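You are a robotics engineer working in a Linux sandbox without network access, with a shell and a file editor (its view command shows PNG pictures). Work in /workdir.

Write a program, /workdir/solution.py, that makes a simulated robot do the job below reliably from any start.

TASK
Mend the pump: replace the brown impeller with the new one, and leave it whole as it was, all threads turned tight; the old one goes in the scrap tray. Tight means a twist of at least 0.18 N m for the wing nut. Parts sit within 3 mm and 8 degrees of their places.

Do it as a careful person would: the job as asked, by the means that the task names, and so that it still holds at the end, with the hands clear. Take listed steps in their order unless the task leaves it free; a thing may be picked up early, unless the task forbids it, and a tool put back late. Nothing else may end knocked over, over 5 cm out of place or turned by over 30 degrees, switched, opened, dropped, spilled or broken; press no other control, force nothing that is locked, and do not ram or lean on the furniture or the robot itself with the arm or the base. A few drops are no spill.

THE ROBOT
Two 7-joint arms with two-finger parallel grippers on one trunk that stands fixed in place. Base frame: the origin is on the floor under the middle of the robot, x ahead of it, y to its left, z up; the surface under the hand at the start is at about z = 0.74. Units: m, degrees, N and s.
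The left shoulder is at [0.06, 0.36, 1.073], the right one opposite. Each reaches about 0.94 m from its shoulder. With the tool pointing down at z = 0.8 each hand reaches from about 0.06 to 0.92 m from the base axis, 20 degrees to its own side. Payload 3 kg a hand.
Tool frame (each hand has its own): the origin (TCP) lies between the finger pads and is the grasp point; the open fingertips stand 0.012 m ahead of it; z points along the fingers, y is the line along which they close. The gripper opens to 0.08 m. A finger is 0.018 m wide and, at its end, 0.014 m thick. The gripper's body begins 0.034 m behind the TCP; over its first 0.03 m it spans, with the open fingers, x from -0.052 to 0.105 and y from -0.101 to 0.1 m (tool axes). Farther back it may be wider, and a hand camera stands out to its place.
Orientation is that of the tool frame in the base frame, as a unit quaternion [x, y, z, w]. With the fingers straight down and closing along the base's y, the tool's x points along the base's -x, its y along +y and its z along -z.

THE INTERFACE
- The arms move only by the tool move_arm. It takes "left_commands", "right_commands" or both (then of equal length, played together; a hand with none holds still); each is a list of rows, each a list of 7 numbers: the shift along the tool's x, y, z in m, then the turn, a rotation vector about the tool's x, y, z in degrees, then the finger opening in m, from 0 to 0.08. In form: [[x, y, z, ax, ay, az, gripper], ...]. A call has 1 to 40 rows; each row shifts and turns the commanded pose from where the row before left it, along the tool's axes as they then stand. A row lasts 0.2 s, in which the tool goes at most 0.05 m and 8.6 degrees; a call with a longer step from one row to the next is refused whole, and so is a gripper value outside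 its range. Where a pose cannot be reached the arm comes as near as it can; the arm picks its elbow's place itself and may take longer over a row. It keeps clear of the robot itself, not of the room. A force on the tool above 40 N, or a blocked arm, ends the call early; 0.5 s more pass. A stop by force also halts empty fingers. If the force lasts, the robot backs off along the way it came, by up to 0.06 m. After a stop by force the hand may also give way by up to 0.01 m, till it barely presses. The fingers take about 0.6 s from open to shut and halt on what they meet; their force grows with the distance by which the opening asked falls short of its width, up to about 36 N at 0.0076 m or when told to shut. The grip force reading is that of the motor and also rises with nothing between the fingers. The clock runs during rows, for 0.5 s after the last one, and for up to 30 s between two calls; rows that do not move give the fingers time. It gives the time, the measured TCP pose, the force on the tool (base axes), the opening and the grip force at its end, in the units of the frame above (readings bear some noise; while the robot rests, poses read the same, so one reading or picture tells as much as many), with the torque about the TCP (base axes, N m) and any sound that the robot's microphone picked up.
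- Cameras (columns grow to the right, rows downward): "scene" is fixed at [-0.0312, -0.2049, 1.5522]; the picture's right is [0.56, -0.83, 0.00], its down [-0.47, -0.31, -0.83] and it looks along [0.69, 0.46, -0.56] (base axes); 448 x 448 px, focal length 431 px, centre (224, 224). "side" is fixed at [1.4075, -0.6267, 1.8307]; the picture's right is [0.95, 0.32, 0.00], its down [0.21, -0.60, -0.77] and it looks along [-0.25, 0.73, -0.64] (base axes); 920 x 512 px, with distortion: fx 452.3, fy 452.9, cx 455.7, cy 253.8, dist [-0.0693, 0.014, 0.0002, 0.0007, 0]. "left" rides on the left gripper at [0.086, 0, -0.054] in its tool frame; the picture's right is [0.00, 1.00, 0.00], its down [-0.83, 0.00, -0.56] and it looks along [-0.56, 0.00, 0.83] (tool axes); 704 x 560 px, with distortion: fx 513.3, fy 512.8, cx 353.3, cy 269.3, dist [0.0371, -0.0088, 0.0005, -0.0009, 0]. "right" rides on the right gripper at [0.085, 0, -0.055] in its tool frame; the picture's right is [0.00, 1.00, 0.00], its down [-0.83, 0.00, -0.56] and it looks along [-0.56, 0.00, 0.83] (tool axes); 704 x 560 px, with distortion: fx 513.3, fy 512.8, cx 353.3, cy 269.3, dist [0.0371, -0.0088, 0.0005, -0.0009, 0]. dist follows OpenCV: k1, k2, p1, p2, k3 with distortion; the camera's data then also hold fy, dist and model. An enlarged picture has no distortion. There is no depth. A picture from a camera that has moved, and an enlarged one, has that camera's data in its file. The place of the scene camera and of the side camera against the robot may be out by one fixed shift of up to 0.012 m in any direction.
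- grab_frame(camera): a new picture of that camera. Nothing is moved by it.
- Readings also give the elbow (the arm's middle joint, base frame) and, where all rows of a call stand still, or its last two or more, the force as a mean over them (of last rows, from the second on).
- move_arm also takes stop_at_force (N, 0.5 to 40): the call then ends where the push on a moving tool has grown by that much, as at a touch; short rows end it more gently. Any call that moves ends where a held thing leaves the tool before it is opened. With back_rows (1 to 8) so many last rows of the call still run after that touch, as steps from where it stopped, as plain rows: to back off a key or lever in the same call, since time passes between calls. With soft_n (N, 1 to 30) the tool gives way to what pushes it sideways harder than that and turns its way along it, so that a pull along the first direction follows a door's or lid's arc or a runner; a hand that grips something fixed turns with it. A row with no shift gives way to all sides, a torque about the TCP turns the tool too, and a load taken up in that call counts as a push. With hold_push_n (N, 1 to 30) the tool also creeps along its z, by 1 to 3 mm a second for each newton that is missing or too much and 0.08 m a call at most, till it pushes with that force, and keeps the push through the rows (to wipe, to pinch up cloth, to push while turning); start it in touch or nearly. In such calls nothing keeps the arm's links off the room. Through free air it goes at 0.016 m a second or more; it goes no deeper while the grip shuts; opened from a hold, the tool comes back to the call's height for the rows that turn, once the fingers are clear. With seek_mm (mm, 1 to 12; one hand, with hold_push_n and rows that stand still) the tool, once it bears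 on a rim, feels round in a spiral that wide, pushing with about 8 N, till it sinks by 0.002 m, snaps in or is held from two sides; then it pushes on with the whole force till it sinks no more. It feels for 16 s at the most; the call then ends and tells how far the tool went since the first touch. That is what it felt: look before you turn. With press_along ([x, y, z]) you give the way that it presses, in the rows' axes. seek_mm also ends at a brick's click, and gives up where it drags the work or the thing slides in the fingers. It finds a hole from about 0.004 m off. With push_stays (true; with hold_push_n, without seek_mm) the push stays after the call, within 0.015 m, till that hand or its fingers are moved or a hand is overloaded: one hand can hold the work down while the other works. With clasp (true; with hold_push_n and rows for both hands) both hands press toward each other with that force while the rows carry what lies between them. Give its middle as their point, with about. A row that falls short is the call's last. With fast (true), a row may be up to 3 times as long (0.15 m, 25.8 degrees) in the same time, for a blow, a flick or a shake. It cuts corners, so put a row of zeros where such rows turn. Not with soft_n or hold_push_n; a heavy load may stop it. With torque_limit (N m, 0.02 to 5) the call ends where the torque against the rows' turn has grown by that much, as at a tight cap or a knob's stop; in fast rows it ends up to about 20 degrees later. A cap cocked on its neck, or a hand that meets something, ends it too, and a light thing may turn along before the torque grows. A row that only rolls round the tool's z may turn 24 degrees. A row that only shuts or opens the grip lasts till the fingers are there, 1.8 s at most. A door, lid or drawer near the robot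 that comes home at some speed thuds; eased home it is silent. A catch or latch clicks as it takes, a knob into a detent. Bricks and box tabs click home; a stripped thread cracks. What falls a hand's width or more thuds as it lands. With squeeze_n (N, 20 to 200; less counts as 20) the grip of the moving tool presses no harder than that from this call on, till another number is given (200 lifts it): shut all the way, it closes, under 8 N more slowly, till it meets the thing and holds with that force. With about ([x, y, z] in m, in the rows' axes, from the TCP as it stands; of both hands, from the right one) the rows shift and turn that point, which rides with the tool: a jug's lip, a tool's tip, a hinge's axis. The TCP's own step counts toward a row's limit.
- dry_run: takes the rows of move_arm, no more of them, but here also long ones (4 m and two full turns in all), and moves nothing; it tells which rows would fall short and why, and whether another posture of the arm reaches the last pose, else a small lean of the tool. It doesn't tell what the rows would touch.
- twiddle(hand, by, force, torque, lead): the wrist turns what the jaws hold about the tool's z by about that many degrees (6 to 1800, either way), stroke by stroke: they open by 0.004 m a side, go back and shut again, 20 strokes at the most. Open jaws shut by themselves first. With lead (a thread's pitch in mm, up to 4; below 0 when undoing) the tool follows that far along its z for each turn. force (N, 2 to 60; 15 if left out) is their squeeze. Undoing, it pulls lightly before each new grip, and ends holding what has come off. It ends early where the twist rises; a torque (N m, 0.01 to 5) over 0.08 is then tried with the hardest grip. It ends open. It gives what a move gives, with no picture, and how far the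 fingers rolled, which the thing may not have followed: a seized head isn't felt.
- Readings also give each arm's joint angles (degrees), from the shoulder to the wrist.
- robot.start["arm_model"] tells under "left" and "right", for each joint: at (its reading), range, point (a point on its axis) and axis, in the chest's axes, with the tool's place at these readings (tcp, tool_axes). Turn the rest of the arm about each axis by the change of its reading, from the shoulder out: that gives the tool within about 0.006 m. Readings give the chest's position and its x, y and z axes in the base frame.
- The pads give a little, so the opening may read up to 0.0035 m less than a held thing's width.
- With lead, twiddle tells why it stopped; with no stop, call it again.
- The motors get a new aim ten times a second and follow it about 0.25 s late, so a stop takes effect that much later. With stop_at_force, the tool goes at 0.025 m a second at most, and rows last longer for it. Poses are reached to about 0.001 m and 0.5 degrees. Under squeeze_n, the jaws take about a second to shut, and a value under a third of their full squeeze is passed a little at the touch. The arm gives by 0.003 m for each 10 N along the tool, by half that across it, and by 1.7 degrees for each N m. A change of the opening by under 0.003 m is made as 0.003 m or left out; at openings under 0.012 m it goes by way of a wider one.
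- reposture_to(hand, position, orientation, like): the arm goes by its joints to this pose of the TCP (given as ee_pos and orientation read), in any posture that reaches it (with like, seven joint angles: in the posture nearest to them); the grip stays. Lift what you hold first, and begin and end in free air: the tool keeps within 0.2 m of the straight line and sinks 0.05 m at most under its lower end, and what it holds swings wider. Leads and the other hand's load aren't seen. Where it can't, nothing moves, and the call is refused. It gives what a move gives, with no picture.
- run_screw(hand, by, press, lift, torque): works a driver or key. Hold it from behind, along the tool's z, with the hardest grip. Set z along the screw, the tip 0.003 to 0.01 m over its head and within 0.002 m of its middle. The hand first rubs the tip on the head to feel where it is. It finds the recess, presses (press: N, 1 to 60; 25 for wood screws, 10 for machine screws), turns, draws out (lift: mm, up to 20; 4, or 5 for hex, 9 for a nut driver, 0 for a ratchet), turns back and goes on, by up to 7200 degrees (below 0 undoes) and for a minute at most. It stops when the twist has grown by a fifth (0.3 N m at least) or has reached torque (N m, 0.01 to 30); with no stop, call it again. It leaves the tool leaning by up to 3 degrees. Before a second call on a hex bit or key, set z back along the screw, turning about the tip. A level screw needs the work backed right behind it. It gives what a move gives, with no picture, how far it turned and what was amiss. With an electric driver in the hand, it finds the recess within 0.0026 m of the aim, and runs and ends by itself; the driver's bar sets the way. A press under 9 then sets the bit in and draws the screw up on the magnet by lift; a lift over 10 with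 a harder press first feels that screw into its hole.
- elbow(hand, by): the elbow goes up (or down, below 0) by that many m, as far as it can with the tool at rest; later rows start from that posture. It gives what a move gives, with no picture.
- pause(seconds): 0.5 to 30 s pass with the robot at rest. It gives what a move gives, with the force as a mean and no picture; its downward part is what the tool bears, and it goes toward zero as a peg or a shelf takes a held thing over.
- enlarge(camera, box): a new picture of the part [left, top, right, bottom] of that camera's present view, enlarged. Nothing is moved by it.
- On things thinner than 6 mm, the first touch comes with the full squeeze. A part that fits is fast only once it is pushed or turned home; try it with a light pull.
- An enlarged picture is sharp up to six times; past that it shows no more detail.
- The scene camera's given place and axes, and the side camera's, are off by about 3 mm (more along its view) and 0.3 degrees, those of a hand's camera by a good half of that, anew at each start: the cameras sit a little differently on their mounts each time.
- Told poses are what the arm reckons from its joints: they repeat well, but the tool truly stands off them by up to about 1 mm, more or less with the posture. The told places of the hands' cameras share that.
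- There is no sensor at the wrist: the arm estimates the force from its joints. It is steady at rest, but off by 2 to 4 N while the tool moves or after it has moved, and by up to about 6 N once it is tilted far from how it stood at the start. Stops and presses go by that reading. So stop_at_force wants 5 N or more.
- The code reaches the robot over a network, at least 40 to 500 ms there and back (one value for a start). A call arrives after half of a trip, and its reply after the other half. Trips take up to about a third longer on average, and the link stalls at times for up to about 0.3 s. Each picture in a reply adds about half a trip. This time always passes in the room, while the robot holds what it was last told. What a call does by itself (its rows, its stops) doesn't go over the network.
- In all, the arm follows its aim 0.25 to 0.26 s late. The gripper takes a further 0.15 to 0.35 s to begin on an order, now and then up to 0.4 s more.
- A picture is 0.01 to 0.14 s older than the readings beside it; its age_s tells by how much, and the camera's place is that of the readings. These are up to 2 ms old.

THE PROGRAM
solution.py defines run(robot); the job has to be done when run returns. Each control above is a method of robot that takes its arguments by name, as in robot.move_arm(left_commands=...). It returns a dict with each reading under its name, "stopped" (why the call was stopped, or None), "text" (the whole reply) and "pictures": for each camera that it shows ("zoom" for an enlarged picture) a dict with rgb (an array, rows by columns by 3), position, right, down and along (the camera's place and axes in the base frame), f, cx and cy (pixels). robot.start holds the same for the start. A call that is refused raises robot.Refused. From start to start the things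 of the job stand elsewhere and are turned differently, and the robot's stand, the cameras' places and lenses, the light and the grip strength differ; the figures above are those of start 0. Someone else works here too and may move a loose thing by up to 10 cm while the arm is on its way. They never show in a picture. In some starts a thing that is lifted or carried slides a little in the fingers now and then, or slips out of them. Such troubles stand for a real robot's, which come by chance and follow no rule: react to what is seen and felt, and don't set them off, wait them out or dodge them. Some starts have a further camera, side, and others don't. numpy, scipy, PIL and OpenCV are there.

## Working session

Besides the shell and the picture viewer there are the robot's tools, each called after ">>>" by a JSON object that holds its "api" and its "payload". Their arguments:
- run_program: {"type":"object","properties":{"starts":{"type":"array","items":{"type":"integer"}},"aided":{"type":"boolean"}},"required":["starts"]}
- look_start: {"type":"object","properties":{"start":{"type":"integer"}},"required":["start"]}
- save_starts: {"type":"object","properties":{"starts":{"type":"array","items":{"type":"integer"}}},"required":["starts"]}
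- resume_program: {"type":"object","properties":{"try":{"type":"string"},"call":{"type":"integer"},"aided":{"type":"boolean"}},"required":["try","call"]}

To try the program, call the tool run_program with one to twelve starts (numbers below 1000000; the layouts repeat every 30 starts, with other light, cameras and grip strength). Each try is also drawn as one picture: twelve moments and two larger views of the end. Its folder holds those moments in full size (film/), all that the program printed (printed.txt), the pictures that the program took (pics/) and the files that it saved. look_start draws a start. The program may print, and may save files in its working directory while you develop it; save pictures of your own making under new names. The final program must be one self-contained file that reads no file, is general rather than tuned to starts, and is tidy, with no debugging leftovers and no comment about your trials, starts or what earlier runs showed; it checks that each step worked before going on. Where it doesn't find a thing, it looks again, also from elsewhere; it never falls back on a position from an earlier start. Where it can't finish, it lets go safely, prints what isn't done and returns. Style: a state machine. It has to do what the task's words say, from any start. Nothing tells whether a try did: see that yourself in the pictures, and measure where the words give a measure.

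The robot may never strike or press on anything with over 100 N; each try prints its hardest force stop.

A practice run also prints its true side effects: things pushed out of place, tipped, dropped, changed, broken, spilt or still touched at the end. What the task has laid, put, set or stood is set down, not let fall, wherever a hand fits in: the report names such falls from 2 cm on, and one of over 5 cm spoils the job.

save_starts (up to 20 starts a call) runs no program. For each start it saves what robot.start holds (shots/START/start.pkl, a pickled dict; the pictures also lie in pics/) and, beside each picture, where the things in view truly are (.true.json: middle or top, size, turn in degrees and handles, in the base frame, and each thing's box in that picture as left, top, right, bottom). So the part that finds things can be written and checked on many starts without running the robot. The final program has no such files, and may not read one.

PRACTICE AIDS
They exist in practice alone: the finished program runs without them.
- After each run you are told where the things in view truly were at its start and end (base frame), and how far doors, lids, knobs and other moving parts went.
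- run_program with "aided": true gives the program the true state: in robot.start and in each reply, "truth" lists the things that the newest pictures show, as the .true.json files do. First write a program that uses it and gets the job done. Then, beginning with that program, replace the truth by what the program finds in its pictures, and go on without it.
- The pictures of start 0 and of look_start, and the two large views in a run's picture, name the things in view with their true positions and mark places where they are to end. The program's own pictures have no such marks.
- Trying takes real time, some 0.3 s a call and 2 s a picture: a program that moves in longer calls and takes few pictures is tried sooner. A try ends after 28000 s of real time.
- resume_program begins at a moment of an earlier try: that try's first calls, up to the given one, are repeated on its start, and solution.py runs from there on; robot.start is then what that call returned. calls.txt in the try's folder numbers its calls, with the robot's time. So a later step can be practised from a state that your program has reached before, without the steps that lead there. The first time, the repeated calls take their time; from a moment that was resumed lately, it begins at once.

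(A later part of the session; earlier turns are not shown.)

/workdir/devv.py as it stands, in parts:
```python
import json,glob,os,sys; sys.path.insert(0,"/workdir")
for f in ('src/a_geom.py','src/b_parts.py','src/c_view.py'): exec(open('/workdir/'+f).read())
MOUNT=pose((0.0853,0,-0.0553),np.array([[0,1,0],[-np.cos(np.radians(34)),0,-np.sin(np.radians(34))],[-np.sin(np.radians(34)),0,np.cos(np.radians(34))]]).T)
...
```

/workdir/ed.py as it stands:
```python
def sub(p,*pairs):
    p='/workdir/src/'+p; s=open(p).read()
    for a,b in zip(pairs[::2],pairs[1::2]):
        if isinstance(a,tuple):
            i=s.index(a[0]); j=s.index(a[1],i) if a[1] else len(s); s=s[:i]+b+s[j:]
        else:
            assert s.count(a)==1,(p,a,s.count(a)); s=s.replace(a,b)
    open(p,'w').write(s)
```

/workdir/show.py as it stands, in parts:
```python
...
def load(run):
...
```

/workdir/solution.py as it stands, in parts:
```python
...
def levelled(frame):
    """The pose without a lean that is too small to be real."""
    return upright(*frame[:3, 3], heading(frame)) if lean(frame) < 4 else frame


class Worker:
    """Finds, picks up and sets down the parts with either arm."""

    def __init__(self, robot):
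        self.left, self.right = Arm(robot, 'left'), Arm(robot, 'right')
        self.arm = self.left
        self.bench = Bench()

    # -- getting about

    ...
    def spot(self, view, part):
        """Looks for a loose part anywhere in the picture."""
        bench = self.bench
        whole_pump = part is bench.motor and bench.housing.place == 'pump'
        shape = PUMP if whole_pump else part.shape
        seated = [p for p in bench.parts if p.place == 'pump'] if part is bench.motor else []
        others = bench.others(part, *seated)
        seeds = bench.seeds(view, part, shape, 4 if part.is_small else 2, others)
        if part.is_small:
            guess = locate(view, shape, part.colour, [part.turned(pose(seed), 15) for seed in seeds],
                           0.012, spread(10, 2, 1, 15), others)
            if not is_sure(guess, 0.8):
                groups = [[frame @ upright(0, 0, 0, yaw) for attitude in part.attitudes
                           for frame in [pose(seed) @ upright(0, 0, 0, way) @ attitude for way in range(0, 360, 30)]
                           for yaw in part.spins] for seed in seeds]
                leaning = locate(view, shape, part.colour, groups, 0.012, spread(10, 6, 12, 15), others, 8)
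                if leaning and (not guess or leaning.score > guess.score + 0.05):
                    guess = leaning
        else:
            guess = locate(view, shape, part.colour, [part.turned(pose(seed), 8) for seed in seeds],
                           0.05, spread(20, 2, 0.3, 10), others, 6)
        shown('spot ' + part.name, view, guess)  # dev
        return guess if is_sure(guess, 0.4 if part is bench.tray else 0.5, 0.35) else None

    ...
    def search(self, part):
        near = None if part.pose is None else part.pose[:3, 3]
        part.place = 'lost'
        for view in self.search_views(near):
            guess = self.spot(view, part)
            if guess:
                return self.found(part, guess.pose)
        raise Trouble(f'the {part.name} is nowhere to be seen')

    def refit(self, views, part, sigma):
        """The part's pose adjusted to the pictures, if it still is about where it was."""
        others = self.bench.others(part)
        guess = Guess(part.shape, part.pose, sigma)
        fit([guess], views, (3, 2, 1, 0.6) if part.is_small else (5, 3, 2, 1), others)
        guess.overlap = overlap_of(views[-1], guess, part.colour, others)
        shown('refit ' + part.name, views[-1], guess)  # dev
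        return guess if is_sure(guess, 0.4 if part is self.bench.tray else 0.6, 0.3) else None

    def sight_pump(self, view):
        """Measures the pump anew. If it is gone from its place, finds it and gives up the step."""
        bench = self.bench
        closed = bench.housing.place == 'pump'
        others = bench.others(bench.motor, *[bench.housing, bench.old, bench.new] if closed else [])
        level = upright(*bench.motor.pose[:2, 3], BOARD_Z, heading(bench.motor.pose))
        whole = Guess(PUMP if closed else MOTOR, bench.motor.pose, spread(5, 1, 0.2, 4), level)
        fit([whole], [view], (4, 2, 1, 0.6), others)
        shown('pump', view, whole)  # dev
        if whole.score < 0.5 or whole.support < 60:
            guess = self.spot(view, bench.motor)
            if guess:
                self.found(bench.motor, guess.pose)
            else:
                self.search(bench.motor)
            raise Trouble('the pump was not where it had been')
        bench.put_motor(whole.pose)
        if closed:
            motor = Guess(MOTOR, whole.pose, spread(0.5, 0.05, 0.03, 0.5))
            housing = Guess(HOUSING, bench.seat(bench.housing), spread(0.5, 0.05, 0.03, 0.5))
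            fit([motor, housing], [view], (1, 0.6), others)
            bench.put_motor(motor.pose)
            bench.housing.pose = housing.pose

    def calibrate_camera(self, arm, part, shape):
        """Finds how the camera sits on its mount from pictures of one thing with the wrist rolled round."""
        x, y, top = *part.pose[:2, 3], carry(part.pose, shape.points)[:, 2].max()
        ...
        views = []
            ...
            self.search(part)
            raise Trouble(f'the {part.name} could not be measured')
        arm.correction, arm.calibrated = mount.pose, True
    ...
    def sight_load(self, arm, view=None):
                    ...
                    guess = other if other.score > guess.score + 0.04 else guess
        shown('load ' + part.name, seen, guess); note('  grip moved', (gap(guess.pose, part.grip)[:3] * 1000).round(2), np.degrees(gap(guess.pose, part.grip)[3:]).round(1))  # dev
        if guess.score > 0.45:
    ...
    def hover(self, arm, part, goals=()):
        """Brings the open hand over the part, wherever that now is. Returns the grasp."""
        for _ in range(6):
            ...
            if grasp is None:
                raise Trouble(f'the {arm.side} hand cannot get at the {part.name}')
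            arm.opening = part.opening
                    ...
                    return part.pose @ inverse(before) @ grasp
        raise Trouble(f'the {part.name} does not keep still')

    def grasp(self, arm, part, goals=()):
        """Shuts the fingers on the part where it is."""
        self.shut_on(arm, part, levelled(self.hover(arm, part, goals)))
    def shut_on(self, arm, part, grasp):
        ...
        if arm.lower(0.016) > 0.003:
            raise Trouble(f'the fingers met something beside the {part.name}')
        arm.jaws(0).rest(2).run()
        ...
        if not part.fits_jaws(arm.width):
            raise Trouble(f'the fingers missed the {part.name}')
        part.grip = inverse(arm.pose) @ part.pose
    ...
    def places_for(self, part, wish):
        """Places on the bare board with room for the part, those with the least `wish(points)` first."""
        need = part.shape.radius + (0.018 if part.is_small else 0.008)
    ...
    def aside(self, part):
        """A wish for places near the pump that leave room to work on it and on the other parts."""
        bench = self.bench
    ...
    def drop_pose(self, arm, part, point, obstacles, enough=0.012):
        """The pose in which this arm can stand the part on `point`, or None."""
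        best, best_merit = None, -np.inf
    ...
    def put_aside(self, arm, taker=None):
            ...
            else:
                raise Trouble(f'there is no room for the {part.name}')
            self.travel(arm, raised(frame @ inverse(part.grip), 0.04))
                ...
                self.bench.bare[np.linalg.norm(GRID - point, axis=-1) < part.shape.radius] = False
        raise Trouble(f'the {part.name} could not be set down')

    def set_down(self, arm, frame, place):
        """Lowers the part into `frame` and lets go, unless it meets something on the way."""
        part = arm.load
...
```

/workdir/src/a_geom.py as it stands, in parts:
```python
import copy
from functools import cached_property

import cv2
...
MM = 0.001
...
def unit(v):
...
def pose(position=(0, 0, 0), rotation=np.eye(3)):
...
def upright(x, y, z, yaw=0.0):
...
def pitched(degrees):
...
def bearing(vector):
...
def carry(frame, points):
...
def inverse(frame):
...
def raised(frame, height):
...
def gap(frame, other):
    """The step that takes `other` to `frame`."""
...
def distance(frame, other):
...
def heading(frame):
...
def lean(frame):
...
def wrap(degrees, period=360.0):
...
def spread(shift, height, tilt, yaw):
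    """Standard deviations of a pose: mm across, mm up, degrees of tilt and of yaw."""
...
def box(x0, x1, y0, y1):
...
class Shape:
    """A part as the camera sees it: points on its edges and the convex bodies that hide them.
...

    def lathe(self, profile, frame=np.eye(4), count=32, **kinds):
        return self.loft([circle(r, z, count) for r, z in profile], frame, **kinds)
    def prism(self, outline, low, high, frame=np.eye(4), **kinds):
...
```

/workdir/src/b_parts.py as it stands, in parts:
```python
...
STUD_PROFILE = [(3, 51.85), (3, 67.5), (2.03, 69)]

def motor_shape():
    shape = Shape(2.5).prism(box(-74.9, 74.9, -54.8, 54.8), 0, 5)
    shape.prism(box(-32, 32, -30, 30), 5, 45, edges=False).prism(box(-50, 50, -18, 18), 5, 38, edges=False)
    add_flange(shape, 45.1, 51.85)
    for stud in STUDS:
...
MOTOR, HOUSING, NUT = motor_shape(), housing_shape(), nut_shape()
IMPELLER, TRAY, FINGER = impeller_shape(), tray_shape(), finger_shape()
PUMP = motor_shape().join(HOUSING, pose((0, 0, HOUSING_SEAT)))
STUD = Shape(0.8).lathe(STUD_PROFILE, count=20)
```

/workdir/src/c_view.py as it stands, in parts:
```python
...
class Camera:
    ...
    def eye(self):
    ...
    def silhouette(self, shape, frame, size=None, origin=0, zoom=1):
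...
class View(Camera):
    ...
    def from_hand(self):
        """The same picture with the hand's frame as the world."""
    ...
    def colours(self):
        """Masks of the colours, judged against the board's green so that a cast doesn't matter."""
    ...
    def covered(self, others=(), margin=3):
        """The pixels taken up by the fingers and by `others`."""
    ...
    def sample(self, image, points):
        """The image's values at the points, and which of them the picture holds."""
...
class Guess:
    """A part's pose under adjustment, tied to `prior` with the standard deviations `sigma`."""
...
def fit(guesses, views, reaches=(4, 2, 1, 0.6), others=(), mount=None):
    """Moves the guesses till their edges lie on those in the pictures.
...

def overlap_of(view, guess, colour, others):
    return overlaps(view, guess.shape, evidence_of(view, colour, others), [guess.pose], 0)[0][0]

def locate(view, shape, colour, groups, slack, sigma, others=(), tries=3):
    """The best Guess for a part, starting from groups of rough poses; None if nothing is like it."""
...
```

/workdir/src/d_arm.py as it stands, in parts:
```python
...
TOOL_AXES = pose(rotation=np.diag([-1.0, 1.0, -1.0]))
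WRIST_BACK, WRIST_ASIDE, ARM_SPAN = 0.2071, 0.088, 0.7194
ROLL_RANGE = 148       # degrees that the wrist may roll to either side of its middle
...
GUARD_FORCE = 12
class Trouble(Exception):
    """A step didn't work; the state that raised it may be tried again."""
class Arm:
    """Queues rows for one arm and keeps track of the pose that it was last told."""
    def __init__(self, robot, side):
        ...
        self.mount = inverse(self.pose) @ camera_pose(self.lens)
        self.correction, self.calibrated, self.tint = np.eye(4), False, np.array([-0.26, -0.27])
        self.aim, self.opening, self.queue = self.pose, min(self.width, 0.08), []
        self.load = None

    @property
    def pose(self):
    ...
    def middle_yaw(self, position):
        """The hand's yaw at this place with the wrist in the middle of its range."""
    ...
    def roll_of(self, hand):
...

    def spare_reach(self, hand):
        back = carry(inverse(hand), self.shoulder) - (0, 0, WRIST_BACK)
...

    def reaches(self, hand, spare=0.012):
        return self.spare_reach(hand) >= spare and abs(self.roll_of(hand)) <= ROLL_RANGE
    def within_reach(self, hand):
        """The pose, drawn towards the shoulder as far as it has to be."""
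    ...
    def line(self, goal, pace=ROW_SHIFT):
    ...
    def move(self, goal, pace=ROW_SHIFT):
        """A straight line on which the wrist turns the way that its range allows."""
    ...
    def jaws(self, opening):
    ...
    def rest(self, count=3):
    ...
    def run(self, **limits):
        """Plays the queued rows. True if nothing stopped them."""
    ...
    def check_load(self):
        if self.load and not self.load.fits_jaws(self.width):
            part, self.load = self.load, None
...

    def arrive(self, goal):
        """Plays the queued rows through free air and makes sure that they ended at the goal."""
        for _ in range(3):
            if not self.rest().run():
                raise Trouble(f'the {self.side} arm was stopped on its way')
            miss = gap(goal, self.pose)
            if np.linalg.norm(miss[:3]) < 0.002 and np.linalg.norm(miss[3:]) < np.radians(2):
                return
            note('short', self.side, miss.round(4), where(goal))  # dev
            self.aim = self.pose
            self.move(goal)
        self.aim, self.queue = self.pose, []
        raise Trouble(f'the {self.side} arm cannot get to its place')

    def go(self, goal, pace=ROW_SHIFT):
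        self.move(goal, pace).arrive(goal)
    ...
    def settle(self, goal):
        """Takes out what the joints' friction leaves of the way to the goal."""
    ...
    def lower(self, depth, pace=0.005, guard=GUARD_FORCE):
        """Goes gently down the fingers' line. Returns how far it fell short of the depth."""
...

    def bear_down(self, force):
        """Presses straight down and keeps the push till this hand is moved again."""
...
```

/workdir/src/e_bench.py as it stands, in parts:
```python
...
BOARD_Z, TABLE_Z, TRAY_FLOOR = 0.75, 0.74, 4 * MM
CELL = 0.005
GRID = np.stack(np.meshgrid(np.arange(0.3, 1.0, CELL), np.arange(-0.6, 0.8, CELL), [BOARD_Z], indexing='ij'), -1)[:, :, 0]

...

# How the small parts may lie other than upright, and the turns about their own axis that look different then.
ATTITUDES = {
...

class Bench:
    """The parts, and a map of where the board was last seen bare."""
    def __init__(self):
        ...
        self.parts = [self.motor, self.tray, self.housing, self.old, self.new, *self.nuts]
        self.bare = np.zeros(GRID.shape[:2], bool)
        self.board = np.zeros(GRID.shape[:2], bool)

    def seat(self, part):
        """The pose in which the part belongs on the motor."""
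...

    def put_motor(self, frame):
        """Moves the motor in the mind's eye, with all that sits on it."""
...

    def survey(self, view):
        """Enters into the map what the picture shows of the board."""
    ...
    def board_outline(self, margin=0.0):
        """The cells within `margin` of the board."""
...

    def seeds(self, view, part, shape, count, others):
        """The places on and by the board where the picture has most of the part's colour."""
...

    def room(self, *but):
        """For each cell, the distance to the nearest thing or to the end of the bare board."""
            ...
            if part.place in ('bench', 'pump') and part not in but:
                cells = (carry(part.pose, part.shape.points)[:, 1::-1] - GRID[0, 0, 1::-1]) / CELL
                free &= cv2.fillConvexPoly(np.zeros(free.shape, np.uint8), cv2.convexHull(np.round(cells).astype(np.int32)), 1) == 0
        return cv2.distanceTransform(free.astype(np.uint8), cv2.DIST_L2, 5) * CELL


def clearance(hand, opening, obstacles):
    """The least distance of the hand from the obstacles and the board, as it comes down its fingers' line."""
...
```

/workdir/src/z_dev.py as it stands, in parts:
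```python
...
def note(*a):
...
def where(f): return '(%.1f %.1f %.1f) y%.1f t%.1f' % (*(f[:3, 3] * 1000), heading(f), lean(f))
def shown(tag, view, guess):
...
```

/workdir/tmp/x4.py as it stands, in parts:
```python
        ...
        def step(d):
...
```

View /workdir/tmp/m.png

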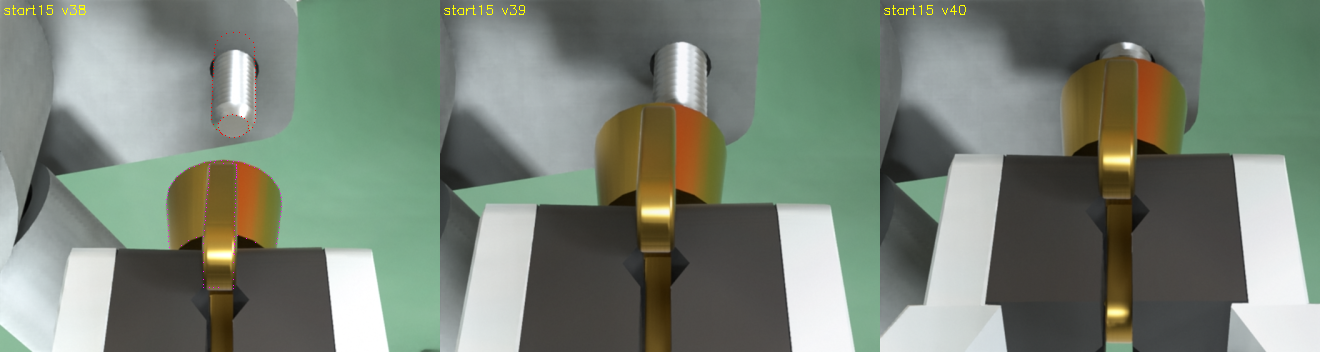

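```bash
cd /workdir && cp -r src tmp/src_020 && cat > tmp/e1.py <<'EOF'
from ed import sub
# ---- parts: the motor's body as an obstacle
sub('b_parts.py',
"""def motor_shape():
    shape = Shape(2.5).prism(box(-74.9, 74.9, -54.8, 54.8), 0, 5)
    shape.prism(box(-32, 32, -30, 30), 5, 45, edges=False).prism(box(-50, 50, -18, 18), 5, 38, edges=False)
""",
"""def add_motor_body(shape, **kinds):
    return shape.prism(box(-32, 32, -30, 30), 5, 45, **kinds).prism(box(-50, 50, -18, 18), 5, 38, **kinds)


def motor_shape():
    shape = add_motor_body(Shape(2.5).prism(box(-74.9, 74.9, -54.8, 54.8), 0, 5), edges=False)
""",
"""STUD = Shape(0.8).lathe(STUD_PROFILE, count=20)""",
"""STUD, MOTOR_BODY = Shape(0.8).lathe(STUD_PROFILE, count=20), add_motor_body(Shape(2.5))""")
sub('a_geom.py',
"""    def lathe(self""",
"""    def bottom(self, frame):
        return float(carry(frame, self.points)[:, 2].min())

    def top(self, frame):
        return float(carry(frame, self.points)[:, 2].max())

    def lathe(self""")
# ---- view
sub('c_view.py',
("def overlap_of(", "def locate("),
'''def colour_share(view, guess, colour, others):
    """How much of what the picture can show of the part has the part's colour."""
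    visible = (view.silhouette(guess.shape, guess.pose) > 0) & ~view.covered(others, 0)
    return float(view.colours[colour][visible].sum() / max(visible.sum(), 1))


''')
# ---- arm
sub('d_arm.py',
"WRIST_BACK, WRIST_ASIDE, ARM_SPAN = 0.2071, 0.088, 0.7194",
"WRIST_BACK, WRIST_ASIDE, WRIST_RADIUS, ARM_SPAN = 0.2071, 0.088, 0.085, 0.7194",
("    def spare_reach(", "    def reaches("),
'''    def wrist(self, hand):
        """Where the forearm ends."""
        shoulder = carry(inverse(hand), self.shoulder)
        return carry(hand, np.r_[unit(shoulder[:2]) * WRIST_ASIDE, WRIST_BACK])

    def spare_reach(self, hand):
        return ARM_SPAN - float(np.linalg.norm(self.wrist(hand) - self.shoulder))

''',
("    def arrive(", "    def go("),
'''    def arrive(self, goal):
        """Plays the queued rows through free air and makes sure that they ended at the goal."""
        for _ in range(3):
            if not self.rest().run() and 'left the tool' not in self.reading['stopped']:
                raise Trouble(f'the {self.side} arm was stopped on its way')
            miss = gap(goal, self.pose)
            if np.linalg.norm(miss[:3]) < 0.002 and np.linalg.norm(miss[3:]) < np.radians(2):
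                return
            note('short', self.side, miss.round(4), where(goal))  # dev
            self.aim = self.pose
            self.move(goal)
        self.aim, self.queue = self.pose, []
        raise Trouble(f'the {self.side} arm cannot get to its place')

''',
"""    def bear_down(self, force):""",
'''    def touch_down(self, goal, beyond, pace=0.005):
        """Goes gently to a little under the goal, or till it touches. Returns its height over the goal."""
        self.line(raised(goal, -beyond), pace).rest(2).run(stop_at_force=GUARD_FORCE)
        return self.pose[2, 3] - goal[2, 3]

    def feel_in(self):
        """Feels round on what the held part bears on, till the part sinks."""
        self.rest().run(hold_push_n=8, seek_mm=4)
        self.aim = self.pose

    def bear_down(self, force):''',
"""        self.load = None

    @property""",
"""        self.load, self.least_width = None, 0.0

    @property""",
"""        if self.load and not self.load.fits_jaws(self.width):""",
"""        if self.load and self.width < self.least_width:""")
# ---- bench
sub('e_bench.py',
("# How the small parts may lie", "class Bench:"),
'''LYING = 35             # degrees of lean from which a part counts as fallen over


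@dataclass(eq=False)
class Part:
    """A loose thing: its looks, how it is gripped, and where it is."""

    name: str
    shape: Shape
    colour: str
    period: float                # degrees after which it looks the same
    grip_height: float = 0.0     # where on its axis the fingers take it when it stands
    grip_yaws: tuple = ()
    opening: float = 0.0
    width: float = 0.0
    side_height: float = 0.0     # where on its axis they take it when it lies
    attitudes: tuple = ()        # how it may rest other than upright
    place: str = 'lost'          # 'pump', 'bench', 'hand', 'tray' or 'lost'
    pose: np.ndarray = None
    grip: np.ndarray = None      # its pose in the hand

    def fits_jaws(self, width):
        return 0.45 * self.width < width < self.width + 0.004

    @property
    def middle(self):
        return carry(self.pose, self.shape.middle)

    @property
    def is_small(self):
        return self.shape.radius < 0.03

    def turned(self, frame, step):
        """The pose at all yaws that look different."""
        return [frame @ upright(0, 0, 0, yaw) for yaw in np.arange(0, self.period, step)]


def resting(shape, tilt, spin, level=0.0):
    """The pose of a shape that is spun about its axis, tilted, and laid down with its middle over the origin."""
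    frame = pitched(tilt) @ upright(0, 0, 0, spin)
    x, y, _ = carry(frame, shape.middle)
    return pose((-x, -y, level - shape.bottom(frame))) @ frame


def make_nut(number):
    return Part(f'wing nut {number}', NUT, 'brass', 180, grip_height=25 * MM, grip_yaws=(0, 180),
                opening=0.014, width=0.0026, side_height=17.5 * MM, attitudes=(resting(NUT, 105.5, 90),))


def make_impeller(name, colour):
    over_the_edge = [resting(IMPELLER, 20, spin, TABLE_Z - BOARD_Z) for spin in (0, 22, 45, 68)]
    on_its_side = [resting(IMPELLER, tilt, 45) for tilt in (90, 123)]
    yaws = [between + quarter for between in (45, 15, 75) for quarter in (0, 90, 180, 270)]
    return Part(name, IMPELLER, colour, 90, grip_height=26.5 * MM, grip_yaws=tuple(yaws), opening=0.034,
                width=0.015, side_height=26 * MM, attitudes=(*over_the_edge, *on_its_side))


def make_housing():
    return Part('housing', HOUSING, 'pale', 360, grip_height=54 * MM, grip_yaws=(90, 210, 330, 30, 150, 270),
                opening=0.048, width=0.028)


''',
"""        self.bare = np.zeros(GRID.shape[:2], bool)
""",
"""        for part in (self.housing, self.old, *self.nuts):
            part.place = 'pump'
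        self.bare = np.zeros(GRID.shape[:2], bool)
""",
("    def put_motor(", "    def survey("),
'''    def seated(self):
        return [part for part in self.parts if part.place == 'pump']

    def put_motor(self, frame):
        """Moves the motor in the mind's eye, with all that sits on it."""
        before, self.motor.pose = self.motor.pose, frame
        for part in self.seated():
            part.pose = self.seat(part) if before is None else frame @ inverse(before) @ part.pose

    def in_tray(self, part):
        inside = carry(inverse(self.tray.pose), part.middle)
        return abs(inside[:2]).max() < 0.04 and inside[2] < 0.025

    def others(self, *but):
        """The known parts as things that hide others."""
        return [(part.shape, part.pose, -0.2 * MM) for part in self.parts
                if part.pose is not None and part.place != 'lost' and part not in but]

    def around(self, part):
        """The things that may hide this part. The tray doesn't hide what lies in it."""
        if part is self.motor:
            return self.others(part, *self.seated())
        return self.others(part, self.tray) if part.is_small else self.others(part)

''',
("    def seeds(", "    def room("),
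'''    def back_edge(self):
        return GRID[self.board_outline()][:, 0].max(initial=0.0)

    def seeds(self, view, part, shape, count, others):
        """The places on and by the board where the picture has most of the part's colour."""
        cells = GRID + shape.middle * 0.7
        mask = view.colours[part.colour] & ~view.covered(others)
        values, inside = view.sample(cv2.blur(mask.astype(np.float32), (5, 5)), cells)
        values = values * inside
        if not part.is_small:
            values = values * self.board_outline(0.01)
        size = 0.4 * shape.radius / CELL
        blob = cv2.GaussianBlur(values, (0, 0), size) - cv2.GaussianBlur(values, (0, 0), 2.5 * size)
        peaks = (blob >= cv2.dilate(blob, np.ones((2 * int(size) + 3,) * 2))) & (blob > 0.05)
        peaks &= self.board_outline(0.15 if part.is_small else 0.01) & (GRID[..., 0] < self.back_edge() + 0.02)
        return GRID[peaks][np.argsort(-blob[peaks])[:count]]

    def obstacles(self, *but):
        """Points on the known parts, and on the leaflet that leans back behind the board."""
        sideways, height = np.mgrid[-0.6:0.8:0.01, 0:0.27:0.01].reshape(2, -1)
        points = [np.c_[self.back_edge() + 0.02 + 0.7 * height, sideways, TABLE_Z + height]]
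        if self.motor not in but:
            points.append(carry(self.motor.pose, MOTOR_BODY.points))
        return np.vstack(points + [carry(frame, shape.points) for shape, frame, _ in self.others(*but)])

''',
"""                cells = (carry(part.pose, part.shape.points)[:, 1::-1] - GRID[0, 0, 1::-1]) / CELL
                free &= cv2.fillConvexPoly(np.zeros(free.shape, np.uint8), cv2.convexHull(np.round(cells).astype(np.int32)), 1) == 0
""",
"""                cells = (carry(part.pose, part.shape.points)[:, 1::-1] - GRID[0, 0, 1::-1]) / CELL
                hull = cv2.convexHull(np.round(cells).astype(np.int32))
                free &= cv2.fillConvexPoly(np.zeros(free.shape, np.uint8), hull, 1) == 0
""",
"""GRID = np.stack(np.meshgrid(np.arange(0.3, 1.0, CELL), np.arange(-0.6, 0.8, CELL), [BOARD_Z], indexing='ij'), -1)[:, :, 0]""",
"""GRID = np.dstack(np.meshgrid(np.arange(0.3, 1.0, CELL), np.arange(-0.6, 0.8, CELL), BOARD_Z, indexing='ij'))""")
sub('a_geom.py', "import copy\n", "import copy\nfrom dataclasses import dataclass\n")
open('/workdir/src/e_bench.py','a').write('''

def room_for(arm, hand, opening, obstacles):
    """The clearance of a hand that may lean far, and of its wrist; below zero if the arm doesn't reach."""
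    if not arm.reaches(hand):
        return -1.0
    wrist = arm.wrist(hand)
    at_wrist = min(np.linalg.norm(obstacles - wrist, axis=1).min(), wrist[2] - BOARD_Z) - WRIST_RADIUS
    return min(clearance(hand, opening, obstacles), at_wrist)
''')
EOF
python3 tmp/e1.py && cat > src/f_see.py <<'EOF'


# ---------------------------------------------------------------- looking and handling

WIDE = 0.044           # an opening that goes round a small part however it lies
TIPS = 0.013           # the hand's height when its fingertips touch the ground
RIGHTINGS = ((180, -26, 50), (0, 43, -30))    # the hand's yaw, and its pitch to take a part and to stand it up


def is_sure(guess, score=0.6, overlap=0.4):
    return guess is not None and guess.score > score and guess.overlap > overlap and guess.support > 20


def levelled(frame):
    """The pose without a lean that is too small to be real."""
    return upright(*frame[:3, 3], heading(frame)) if lean(frame) < 4 else frame


class Worker:
    """Finds, picks up and sets down the parts with either arm."""

    def __init__(self, robot):
        self.left, self.right = Arm(robot, 'left'), Arm(robot, 'right')
        self.arm = self.left
        self.bench = Bench()
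        self.home = None

    # -- getting about

    def other(self, arm):
        return self.right if arm is self.left else self.left

    @property
    def arms(self):
        """The working arm, then the helping one."""
        return self.arm, self.other(self.arm)

    def safe_height(self, arm):
        tops = [shape.top(frame) for shape, frame, _ in self.bench.others(arm.load)]
        return max(tops, default=BOARD_Z + 0.12) + 0.02 + (arm.load.grip_height if arm.load else 0.012)

    def travel(self, arm, goal):
        self.park(self.other(arm))
        arm.travel(goal, self.safe_height(arm))

    def park(self, arm):
        place = upright(0.36, 1.3 * arm.shoulder[1], BOARD_Z + 0.33)
        if distance(place, arm.aim) > 0.02:
            arm.travel(place, BOARD_Z + 0.25)

    def look(self, arm):
        view = arm.look()
        if arm.load:
            arm.load.pose = view.hand @ arm.load.grip
        self.bench.survey(view)
        return view

    def look_down_on(self, arm, point, height, roll=0.0):
        """A picture with `point` in its middle, taken with the hand at least `height` above it."""
        height = max(height, self.safe_height(arm) - point[2])
        back = max(0.0, (height + 0.055) * np.tan(np.radians(29)) - 0.085)
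        hand = upright(*point, arm.middle_yaw(point) + roll) @ pose((-back, 0, height))
        self.travel(arm, arm.within_reach(hand))
        return self.look(arm)

    def nearer_arm(self, point):
        return self.arm if self.arm.spare_reach(pose(point)) > -0.05 else self.other(self.arm)

    # -- finding

    def spot(self, view, part):
        """Looks for a loose part anywhere in the picture."""
        bench = self.bench
        shape = PUMP if part is bench.motor and bench.housing.place == 'pump' else part.shape
        others = bench.around(part)
        seeds = bench.seeds(view, part, shape, 4 if part.is_small else 2, others)
        if part.is_small:
            groups = [part.turned(pose(seed), 15) for seed in seeds]
            guess = locate(view, shape, part.colour, groups, 0.012, spread(10, 2, 1, 15), others)
            if not is_sure(guess, 0.8):
                groups = [[upright(*seed, way) @ attitude for attitude in part.attitudes for way in range(0, 360, 20)]
                          for seed in seeds]
                leaning = locate(view, shape, part.colour, groups, 0.012, spread(10, 6, 8, 15), others, 8)
                if leaning and (not guess or leaning.score > guess.score + 0.05):
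                    guess = leaning
        else:
            groups = [part.turned(pose(seed), 8) for seed in seeds]
            guess = locate(view, shape, part.colour, groups, 0.05, spread(20, 2, 0.3, 10), others, 6)
        shown('spot ' + part.name, view, guess)  # dev
        return guess if is_sure(guess, 0.45 if part is bench.tray else 0.5, 0.25 if part.is_small else 0.35) else None

    def found(self, part, frame):
        bench = self.bench
        if part is bench.motor:
            if self.home is not None and distance(frame, part.pose) > 0.03:
                self.home = pose(gap(frame, part.pose)[:3]) @ self.home @ upright(
                    0, 0, 0, heading(frame) - heading(part.pose))
            bench.put_motor(frame)
        else:
            part.pose = levelled(frame)
        part.place = 'tray' if part is bench.old and bench.in_tray(part) else 'bench'

    def search_views(self, near):
        """The arms with their pictures: round the point `near` first, then all along the bench."""
        if near is not None:
            arm = self.nearer_arm(near)
            for roll in (30, -60, 120, -140):
                yield arm, self.look_down_on(arm, (*near[:2], BOARD_Z), 0.24, roll)
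        for arm in self.arms:
            side = np.sign(arm.shoulder[1])
            for x, y, height in ((0.42, 0.26, 0.43), (0.42, -0.02, 0.43), (0.6, 0.0, 0.3), (0.6, 0.22, 0.3),
                                 (0.6, 0.44, 0.3), (0.38, 0.36, 0.28), (0.38, 0.1, 0.28)):
                self.travel(arm, upright(x, side * y, BOARD_Z + height))
                yield arm, self.look(arm)

    def search(self, part):
        """Finds a part that is not where it was."""
        part.place = 'lost'
        for _, view in self.search_views(part.pose[:3, 3]):
            guess = self.spot(view, part)
            if guess and part.is_small:
                guess = self.size_up(part, carry(guess.pose, part.shape.middle))
            if guess:
                return self.found(part, guess.pose)
        raise Trouble(f'the {part.name} is nowhere to be seen')

    def size_up(self, part, point):
        """Measures from three sides a small part that rests near `point`, anyhow and on anything."""
        arm = self.nearer_arm(point)
        views = [self.look_down_on(arm, point, 0.1, roll) for roll in (115, 0, -115)]
        guesses = []
        for view in views:
            rough = self.spot(view, part)
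            if rough:
                ray = carry(rough.pose, part.shape.middle) - view.eye
                for level in (TABLE_Z, BOARD_Z, BOARD_Z + 0.005):
                    slid = pose(ray / ray[2] * (level - part.shape.bottom(rough.pose))) @ rough.pose
                    guesses.append(Guess(part.shape, slid, spread(5, 5, 10, 10)))
                    fit(guesses[-1:], views, (5, 3, 2, 1, 0.6), self.bench.around(part))
        best = max(guesses, key=lambda guess: guess.support, default=None)
        shown('size up ' + part.name, views[-1], best)  # dev
        return best if best and best.score > (0.6 if arm.calibrated else 0.35) else None

    def refit(self, views, part, sigma):
        """The part's pose adjusted to the pictures, if it still is about where it was."""
        others = self.bench.around(part)
        guess = Guess(part.shape, part.pose, sigma)
        fit([guess], views, (3, 2, 1, 0.6) if part.is_small else (5, 3, 2, 1), others)
        guess.overlap = colour_share(views[-1], guess, part.colour, others)
        shown('refit ' + part.name, views[-1], guess)  # dev
        return guess if is_sure(guess, 0.5 if part is self.bench.tray else 0.6, 0.3) else None

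    def sight(self, view, part):
        """Measures a loose part anew. If the picture doesn't show it, searches for it and returns False."""
        sigma = spread(5, 0.8, 0.7, 10) if lean(part.pose) < 4 else spread(5, 4, 8, 10)
        guess = self.refit([view], part, sigma) or self.spot(view, part)
        if guess is None:
            self.search(part)
        else:
            self.found(part, guess.pose)
        return guess is not None

    def sight_pump(self, view):
        """Measures the pump anew. If it is gone from its place, finds it and gives up the step."""
        bench = self.bench
        closed = bench.housing.place == 'pump'
        inside = [part for part in bench.seated() if closed and part not in bench.nuts]
        others = bench.others(bench.motor, *inside)
        level = upright(*bench.motor.pose[:2, 3], BOARD_Z, heading(bench.motor.pose))
        whole = Guess(PUMP if closed else MOTOR, bench.motor.pose, spread(5, 1, 0.2, 4), level)
        fit([whole], [view], (4, 2, 1, 0.6), others)
        shown('pump', view, whole)  # dev
        if whole.score < 0.5 or whole.support < 60:
            guess = self.spot(view, bench.motor)
            if guess:
                self.found(bench.motor, guess.pose)
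            else:
                self.search(bench.motor)
            raise Trouble('the pump was not where it had been')
        bench.put_motor(whole.pose)
        if closed:
            motor = Guess(MOTOR, whole.pose, spread(0.5, 0.05, 0.03, 0.5))
            housing = Guess(HOUSING, bench.seat(bench.housing), spread(0.5, 0.05, 0.03, 0.5))
            fit([motor, housing], [view], (1, 0.6), others)
            bench.put_motor(motor.pose)
            bench.housing.pose = housing.pose

    def calibrate_camera(self, arm, part, shape):
        """Finds how the camera sits on its mount from pictures of one thing with the wrist rolled round."""
        bench = self.bench
        height = max(shape.top(part.pose) + 0.06, self.safe_height(arm))
        place = arm.within_reach(upright(*part.pose[:2, 3], height))
        views = []
        for roll in (135, 45, -45, -135):
            self.travel(arm, place @ upright(0, 0, 0, arm.middle_yaw(place[:3, 3]) + roll))
            views.append(self.look(arm))
        others = bench.others(part, bench.housing, bench.old) if shape is PUMP else bench.around(part)
        if lean(part.pose) < 4:
            level = TABLE_Z if part.pose[2, 3] < (TABLE_Z + BOARD_Z) / 2 else BOARD_Z
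            prior = upright(*part.pose[:2, 3], level, heading(part.pose))
            guess = Guess(shape, part.pose, spread(10, 0.3, 0.3, 8), prior)
        else:
            guess = Guess(shape, part.pose, spread(10, 4, 8, 8))
        mount = Guess(None, arm.correction, spread(2.5, 2.5, 0.2, 0.2), np.eye(4))
        fit([guess], views, (10, 7, 5, 3, 2, 1, 0.7), others, mount)
        shown('calibrate', views[1], guess); note('mount', arm.side, where(mount.pose), np.degrees(gap(mount.pose, np.eye(4))[3:]).round(2))  # dev
        if guess.score < 0.5:
            self.search(part)
            raise Trouble(f'the {part.name} could not be measured')
        arm.correction, arm.calibrated = mount.pose, True
        self.found(part, guess.pose)

    def sight_load(self, arm, view=None):
        """Measures how the part sits between the fingers. False if it can't be made out there."""
        part = arm.load
        if view is None and part.is_small:
            view = arm.look(carry(arm.pose @ part.grip, part.shape.middle), 1.3 * part.shape.radius)
        view = view or self.look(arm)
        seen = view.from_hand()
        sigma = np.r_[np.array([2, 0.6, 1.2]) * MM, np.radians([1.5, 5, 1.5 if part.shape is NUT else 5])]
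        guess = Guess(part.shape, part.grip, sigma)
        fit([guess], [seen], (2, 1, 0.6, 0.4) if part.is_small else (4, 2, 1, 0.6))
        if guess.score < 0.7:
            for pitch, slide in ((-24, 0), (-12, 0), (0, -0.003), (0, 0.003), (12, 0), (24, 0)):
                other = Guess(part.shape, raised(pitched(pitch), slide) @ part.grip, 2.5 * sigma)
                fit([other], [seen], (6, 4, 2, 1, 0.6))
                guess = other if other.score > guess.score + 0.04 else guess
        shown('load ' + part.name, seen, guess); note('  grip moved', (gap(guess.pose, part.grip)[:3] * 1000).round(2), np.degrees(gap(guess.pose, part.grip)[3:]).round(1))  # dev
        if guess.score > 0.45:
            part.grip = guess.pose
        part.pose = view.hand @ part.grip
        return guess.score > 0.45

    # -- picking up

    def grasp_for(self, arm, part, frame=None, goals=()):
        """The best pose of the hand on the standing part that also serves at one of the goals, or None."""
        frame = levelled(part.pose if frame is None else frame)
        if lean(frame) > LYING:
            return None
        obstacles = self.bench.obstacles(part)
        best, best_merit = None, -np.inf
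        for rank, yaw in enumerate(part.grip_yaws):
            grip = upright(0, 0, part.grip_height, yaw)
            hand = frame @ grip
            if arm.reaches(hand) and (not goals or any(arm.reaches(goal @ grip) for goal in goals)):
                room = 0.02 if part.place == 'pump' else clearance(hand, part.opening, obstacles)
                twist = abs(arm.roll_of(hand) + 20 * np.sign(arm.middle_roll))
                merit = min(room, 0.02) - 0.0004 * rank - 0.00002 * twist
                if room > 0.003 and merit > best_merit:
                    best, best_merit = hand, merit
        return best

    def hover(self, arm, part, goals=()):
        """Brings the open hand over the part, wherever that now is. Returns the grasp."""
        for _ in range(6):
            grasp = self.grasp_for(arm, part, goals=goals)
            if grasp is None:
                raise Trouble(f'the {arm.side} hand cannot get at the {part.name}')
            grip = inverse(part.pose) @ grasp
            arm.opening = part.opening
            self.travel(arm, grasp @ pose((0, 0, 0.07)))
            view, before = self.look(arm), part.pose
            if part.place == 'pump':
                self.sight_pump(view)
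                return part.pose @ grip
            if self.sight(view, part) and distance(part.pose, before) < 0.008 and (
                    np.linalg.norm(gap(part.pose, before)[3:]) < 0.2):
                arm.go(part.pose @ grip @ pose((0, 0, 0.028)))
                close = arm.look(part.middle, 1.4 * part.shape.radius) if part.is_small else self.look(arm)
                sigma = spread(5, 0.8, 0.7, 10) if lean(part.pose) < 4 else spread(5, 4, 8, 10)
                guess = self.refit([view, close], part, sigma)
                if guess and self.refit([close], part, sigma):
                    self.found(part, guess.pose)
                    return part.pose @ grip
        raise Trouble(f'the {part.name} does not keep still')

    def grasp(self, arm, part, goals=()):
        """Shuts the fingers on the part where it is."""
        self.shut_on(arm, part, levelled(self.hover(arm, part, goals)))

    def shut_on(self, arm, part, grasp):
        above = grasp @ pose((0, 0, 0.016))
        arm.line(above, 0.02).rest(2).run()
        arm.settle(above)
        if arm.lower(0.016) > 0.003:
            raise Trouble(f'the fingers met something beside the {part.name}')
        arm.jaws(0).rest(2).run()
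        note('grasp', part.name, arm.width, arm.force)  # dev
        if not part.fits_jaws(arm.width):
            raise Trouble(f'the fingers missed the {part.name}')
        part.grip = inverse(arm.pose) @ part.pose
        part.grip[1, 3] = 0

    def take(self, arm, part):
        arm.load, arm.least_width, part.place = part, 0.45 * min(arm.width, 0.015), 'hand'

    def pick(self, arm, part, goals=()):
        if not arm.calibrated:
            self.calibrate_camera(arm, part, part.shape)
        self.grasp(arm, part, goals)
        self.take(arm, part)
        arm.line(raised(arm.aim, 0.035), 0.012).rest(2).run()

    # -- setting down

    def places_for(self, part, wish):
        """Places on the bare board with room for the part, those with the least `wish(points)` first."""
        need = part.shape.radius + (0.018 if part.is_small else 0.008)
        room = self.bench.room(part)[::2, ::2]
        cells = GRID[::2, ::2][room >= need]
        cost = wish(cells) - 1.5 * np.minimum(room[room >= need] - need, 0.02)
        cost += 2 * np.maximum(np.linalg.norm(cells[:, :2] - self.arm.shoulder[:2], axis=1) - 0.7, 0)
        return cells[np.argsort(cost)]

    def aside(self, part):
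        """A wish for places near the pump that leave room to work on it and on the other parts."""
        bench = self.bench

        def too_near(cells, point, enough):
            return np.maximum(enough - np.linalg.norm(cells[:, :2] - point[:2], axis=1), 0)

        def wish(cells):
            cost = 0.5 * np.linalg.norm(cells[:, :2] - bench.motor.pose[:2, 3], axis=1)
            cost += 3 * too_near(cells, bench.motor.middle, 0.19)
            if part is bench.housing:
                return cost + sum(too_near(cells, other.middle, 0.17) for other in (bench.new, bench.tray)
                                  if other.place == 'bench')
            if bench.old.place == bench.housing.place == 'pump':
                for kept in self.places_for(bench.housing, self.aside(bench.housing))[:1]:
                    cost += 6 * too_near(cells, kept, 0.11)
            return cost
        return wish

    def is_free(self, point, part):
        cell = tuple(np.round((point[:2] - GRID[0, 0, :2]) / CELL).astype(int))
        return self.bench.room(part)[cell] > part.shape.radius

    def drop_pose(self, arm, part, point, obstacles, enough=0.012):
        """The pose in which this arm can stand the part on `point`, or None."""
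        best, best_merit = None, -np.inf
        for roll in range(-120, 121, 30):
            frame = upright(*point, arm.middle_yaw(point) + roll + heading(part.grip))
            hand = frame @ inverse(part.grip)
            if arm.reaches(hand, 0.015):
                room = clearance(hand, part.opening, obstacles)
                merit = min(room, 0.03) - 0.00005 * abs(wrap(heading(hand) - heading(arm.aim)))
                if room >= enough and merit > best_merit:
                    best, best_merit = frame, merit
        return best

    def spare_place(self, arm, part, taker):
        """A pose on the bare board in which `arm` can stand the part and `taker` can pick it up."""
        obstacles = self.bench.obstacles(part)
        for enough in (0.012, 0.004):
            for point in self.places_for(part, self.aside(part)):
                if min(arm.spare_reach(pose(point)), taker.spare_reach(pose(point))) > 0.022:
                    frame = self.drop_pose(arm, part, point, obstacles, enough)
                    if frame is not None and self.grasp_for(taker, part, frame) is not None:
                        return frame
        raise Trouble(f'there is no room for the {part.name}')

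    def put_aside(self, arm, taker=None):
        """Stands the part on the bare board."""
        part = arm.load
        for _ in range(5):
            frame = self.spare_place(arm, part, taker or arm)
            self.travel(arm, raised(frame @ inverse(part.grip), 0.04))
            view = self.look(arm)
            if self.is_free(frame[:3, 3], part):
                self.sight_load(arm, None if part.is_small else view)
                if self.set_down(arm, frame):
                    return
            self.bench.bare[np.linalg.norm(GRID - frame[:3, 3], axis=-1) < part.shape.radius] = False
        raise Trouble(f'the {part.name} could not be set down')

    def set_down(self, arm, frame):
        """Lowers the part into `frame` and lets go, unless it meets something on the way."""
        part = arm.load
        hand = frame @ inverse(part.grip)
        if lean(hand) > 4 and clearance(hand, part.opening, self.bench.obstacles(part, self.bench.tray)) < 0.003:
            hand = upright(*hand[:3, 3], heading(hand))
        arm.go(raised(hand, 0.03))
        short = arm.touch_down(hand, 0.8 * MM)
        note('set down', part.name, 'short', round(short * 1000, 1), arm.force, where(frame))  # dev
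        if short > 0.005:
            arm.line(raised(arm.aim, 0.04)).rest(1).run()
            return False
        self.let_go(arm, part.opening, frame)
        return True

    def let_go(self, arm, opening, frame):
        part, arm.load = arm.load, None
        self.found(part, frame)
        arm.jaws(opening).rest(1).line(raised(arm.aim, 0.045), 0.02).run()

    # -- parts that have fallen over or lie in a tight spot

    def side_point(self, part, frame):
        """Where the hand is when its fingertips stand on the ground to both sides of the small part."""
        on_axis = part.side_height if lean(frame) > LYING else 0.0
        return np.r_[carry(frame, (0, 0, on_axis))[:2], part.shape.bottom(frame) + TIPS]

    def righting(self, part, frame, obstacles):
        """Poses of the working hand in which it takes the lying part and stands it up, or None."""
        arm, point, way = self.arm, self.side_point(part, frame), bearing(frame[:3, 2])
        ground = part.shape.bottom(frame)
        if abs(wrap(way - bearing(point - arm.shoulder), 180)) < 50 or abs(ground - BOARD_Z) > 0.003:
            return None
        for yaw, first, second in RIGHTINGS:
            take, stand = (upright(*point, way + yaw) @ pitched(pitch) for pitch in (first, second))
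            stand = raised(stand, ground - part.shape.bottom(stand @ inverse(take) @ frame))
            if min(room_for(arm, hand, WIDE, obstacles) for hand in (take, stand)) > 0.003:
                return take, stand
        return None

    def pinch(self, arm, part, hand):
        """Stands the fingertips on the ground round the part and takes it up."""
        arm.opening = WIDE
        self.travel(arm, raised(hand, 0.03))
        arm.go(raised(hand, 0.008))
        arm.settle(raised(hand, 0.008))
        height = arm.touch_down(hand, 0.009, 0.002)
        note('pinch height', round(height * 1000, 1), arm.force, where(hand))  # dev
        if height > 0.004:
            raise Trouble(f'the fingers met something beside the {part.name}')
        arm.line(raised(arm.pose, 0.5 * MM)).jaws(0).rest(2).run()
        note('pinch', part.name, arm.width, arm.force); arm.look()  # dev
        if arm.width < 0.002:
            part.place = 'lost'
            raise Trouble(f'the fingers missed the {part.name}')
        part.grip = inverse(arm.pose) @ part.pose
        self.take(arm, part)
        arm.line(raised(arm.aim, 0.025), 0.008).rest(2).run()

    def release(self, arm, hand):
        """Lowers the pinched part to the board, lets go and looks how it has come to rest."""
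        part = arm.load
        arm.go(raised(hand, 0.012))
        height = arm.touch_down(hand, 1.5 * MM, 0.003)
        note('release height', round(height * 1000, 1), arm.force, arm.width, where(arm.pose @ part.grip)); arm.look()  # dev
        self.let_go(arm, WIDE, arm.pose @ part.grip)
        guess = self.size_up(part, part.middle)
        if guess:
            self.found(part, guess.pose)
        else:
            self.search(part)

    def rough_grasp(self, arm, part):
        """A pose of the hand that pinches the small part from wherever there is room, or None."""
        point = self.side_point(part, part.pose)
        obstacles = self.bench.obstacles(part)
        obstacles = obstacles[obstacles[:, 2] > point[2] - TIPS + 1.5 * MM]
        way = bearing(part.pose[:3, 2]) if lean(part.pose) > LYING else heading(part.pose) + 90
        best, best_merit = None, -np.inf
        for yaw in range(0, 360, 15):
            spot = point if yaw % 180 == 0 else np.r_[part.middle[:2], point[2]]
            for pitch in (0, 15, 30, -15):
                hand = upright(*spot, way + yaw) @ pitched(pitch)
                room = room_for(arm, hand, WIDE, obstacles)
                merit = min(room, 0.01) - 0.00005 * abs(wrap(yaw, 180)) - 0.0001 * abs(pitch)
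                if room > 0.002 and merit > best_merit:
                    best, best_merit = hand, merit
        return best

    def open_place(self, arm, part, grasp):
        """The pose in which `arm` lays the pinched part where the working hand has room for it, or None."""
        obstacles = self.bench.obstacles(part)
        pivot = inverse(pose(self.side_point(part, part.pose) - (0, 0, TIPS)))
        for point in self.places_for(part, self.aside(part))[::3]:
            if min(arm.spare_reach(pose(point)), self.arm.spare_reach(pose(point))) > 0.03:
                across = bearing(point - self.arm.shoulder) + 90 - bearing(part.pose[:3, 2])
                for yaw in (0, 180, 25, -25, 155, -155):
                    shift = upright(*point, across + yaw) @ pivot
                    frame = shift @ part.pose
                    if room_for(arm, shift @ grasp, WIDE, obstacles) > 0.005 and (
                            self.righting(part, frame, obstacles) if lean(frame) > LYING
                            else self.grasp_for(self.arm, part, frame) is not None):
                        return shift @ grasp
        return None

    def tidy_up(self, part):
        """Stands a fallen small part up, or else moves it to where that and a grasp are possible."""
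        poses = lean(part.pose) > LYING and self.righting(part, part.pose, self.bench.obstacles(part))
        if poses:
            self.pinch(self.arm, part, poses[0])
            return self.release(self.arm, poses[1])
        for arm in self.arms if part.is_small else ():
            grasp = self.rough_grasp(arm, part)
            place = None if grasp is None else self.open_place(arm, part, grasp)
            if place is not None:
                self.pinch(arm, part, grasp)
                self.travel(arm, raised(place, 0.03))
                return self.release(arm, place)
        raise Trouble(f'neither hand can get at the {part.name}')
EOF
```

```text
(no output)
```

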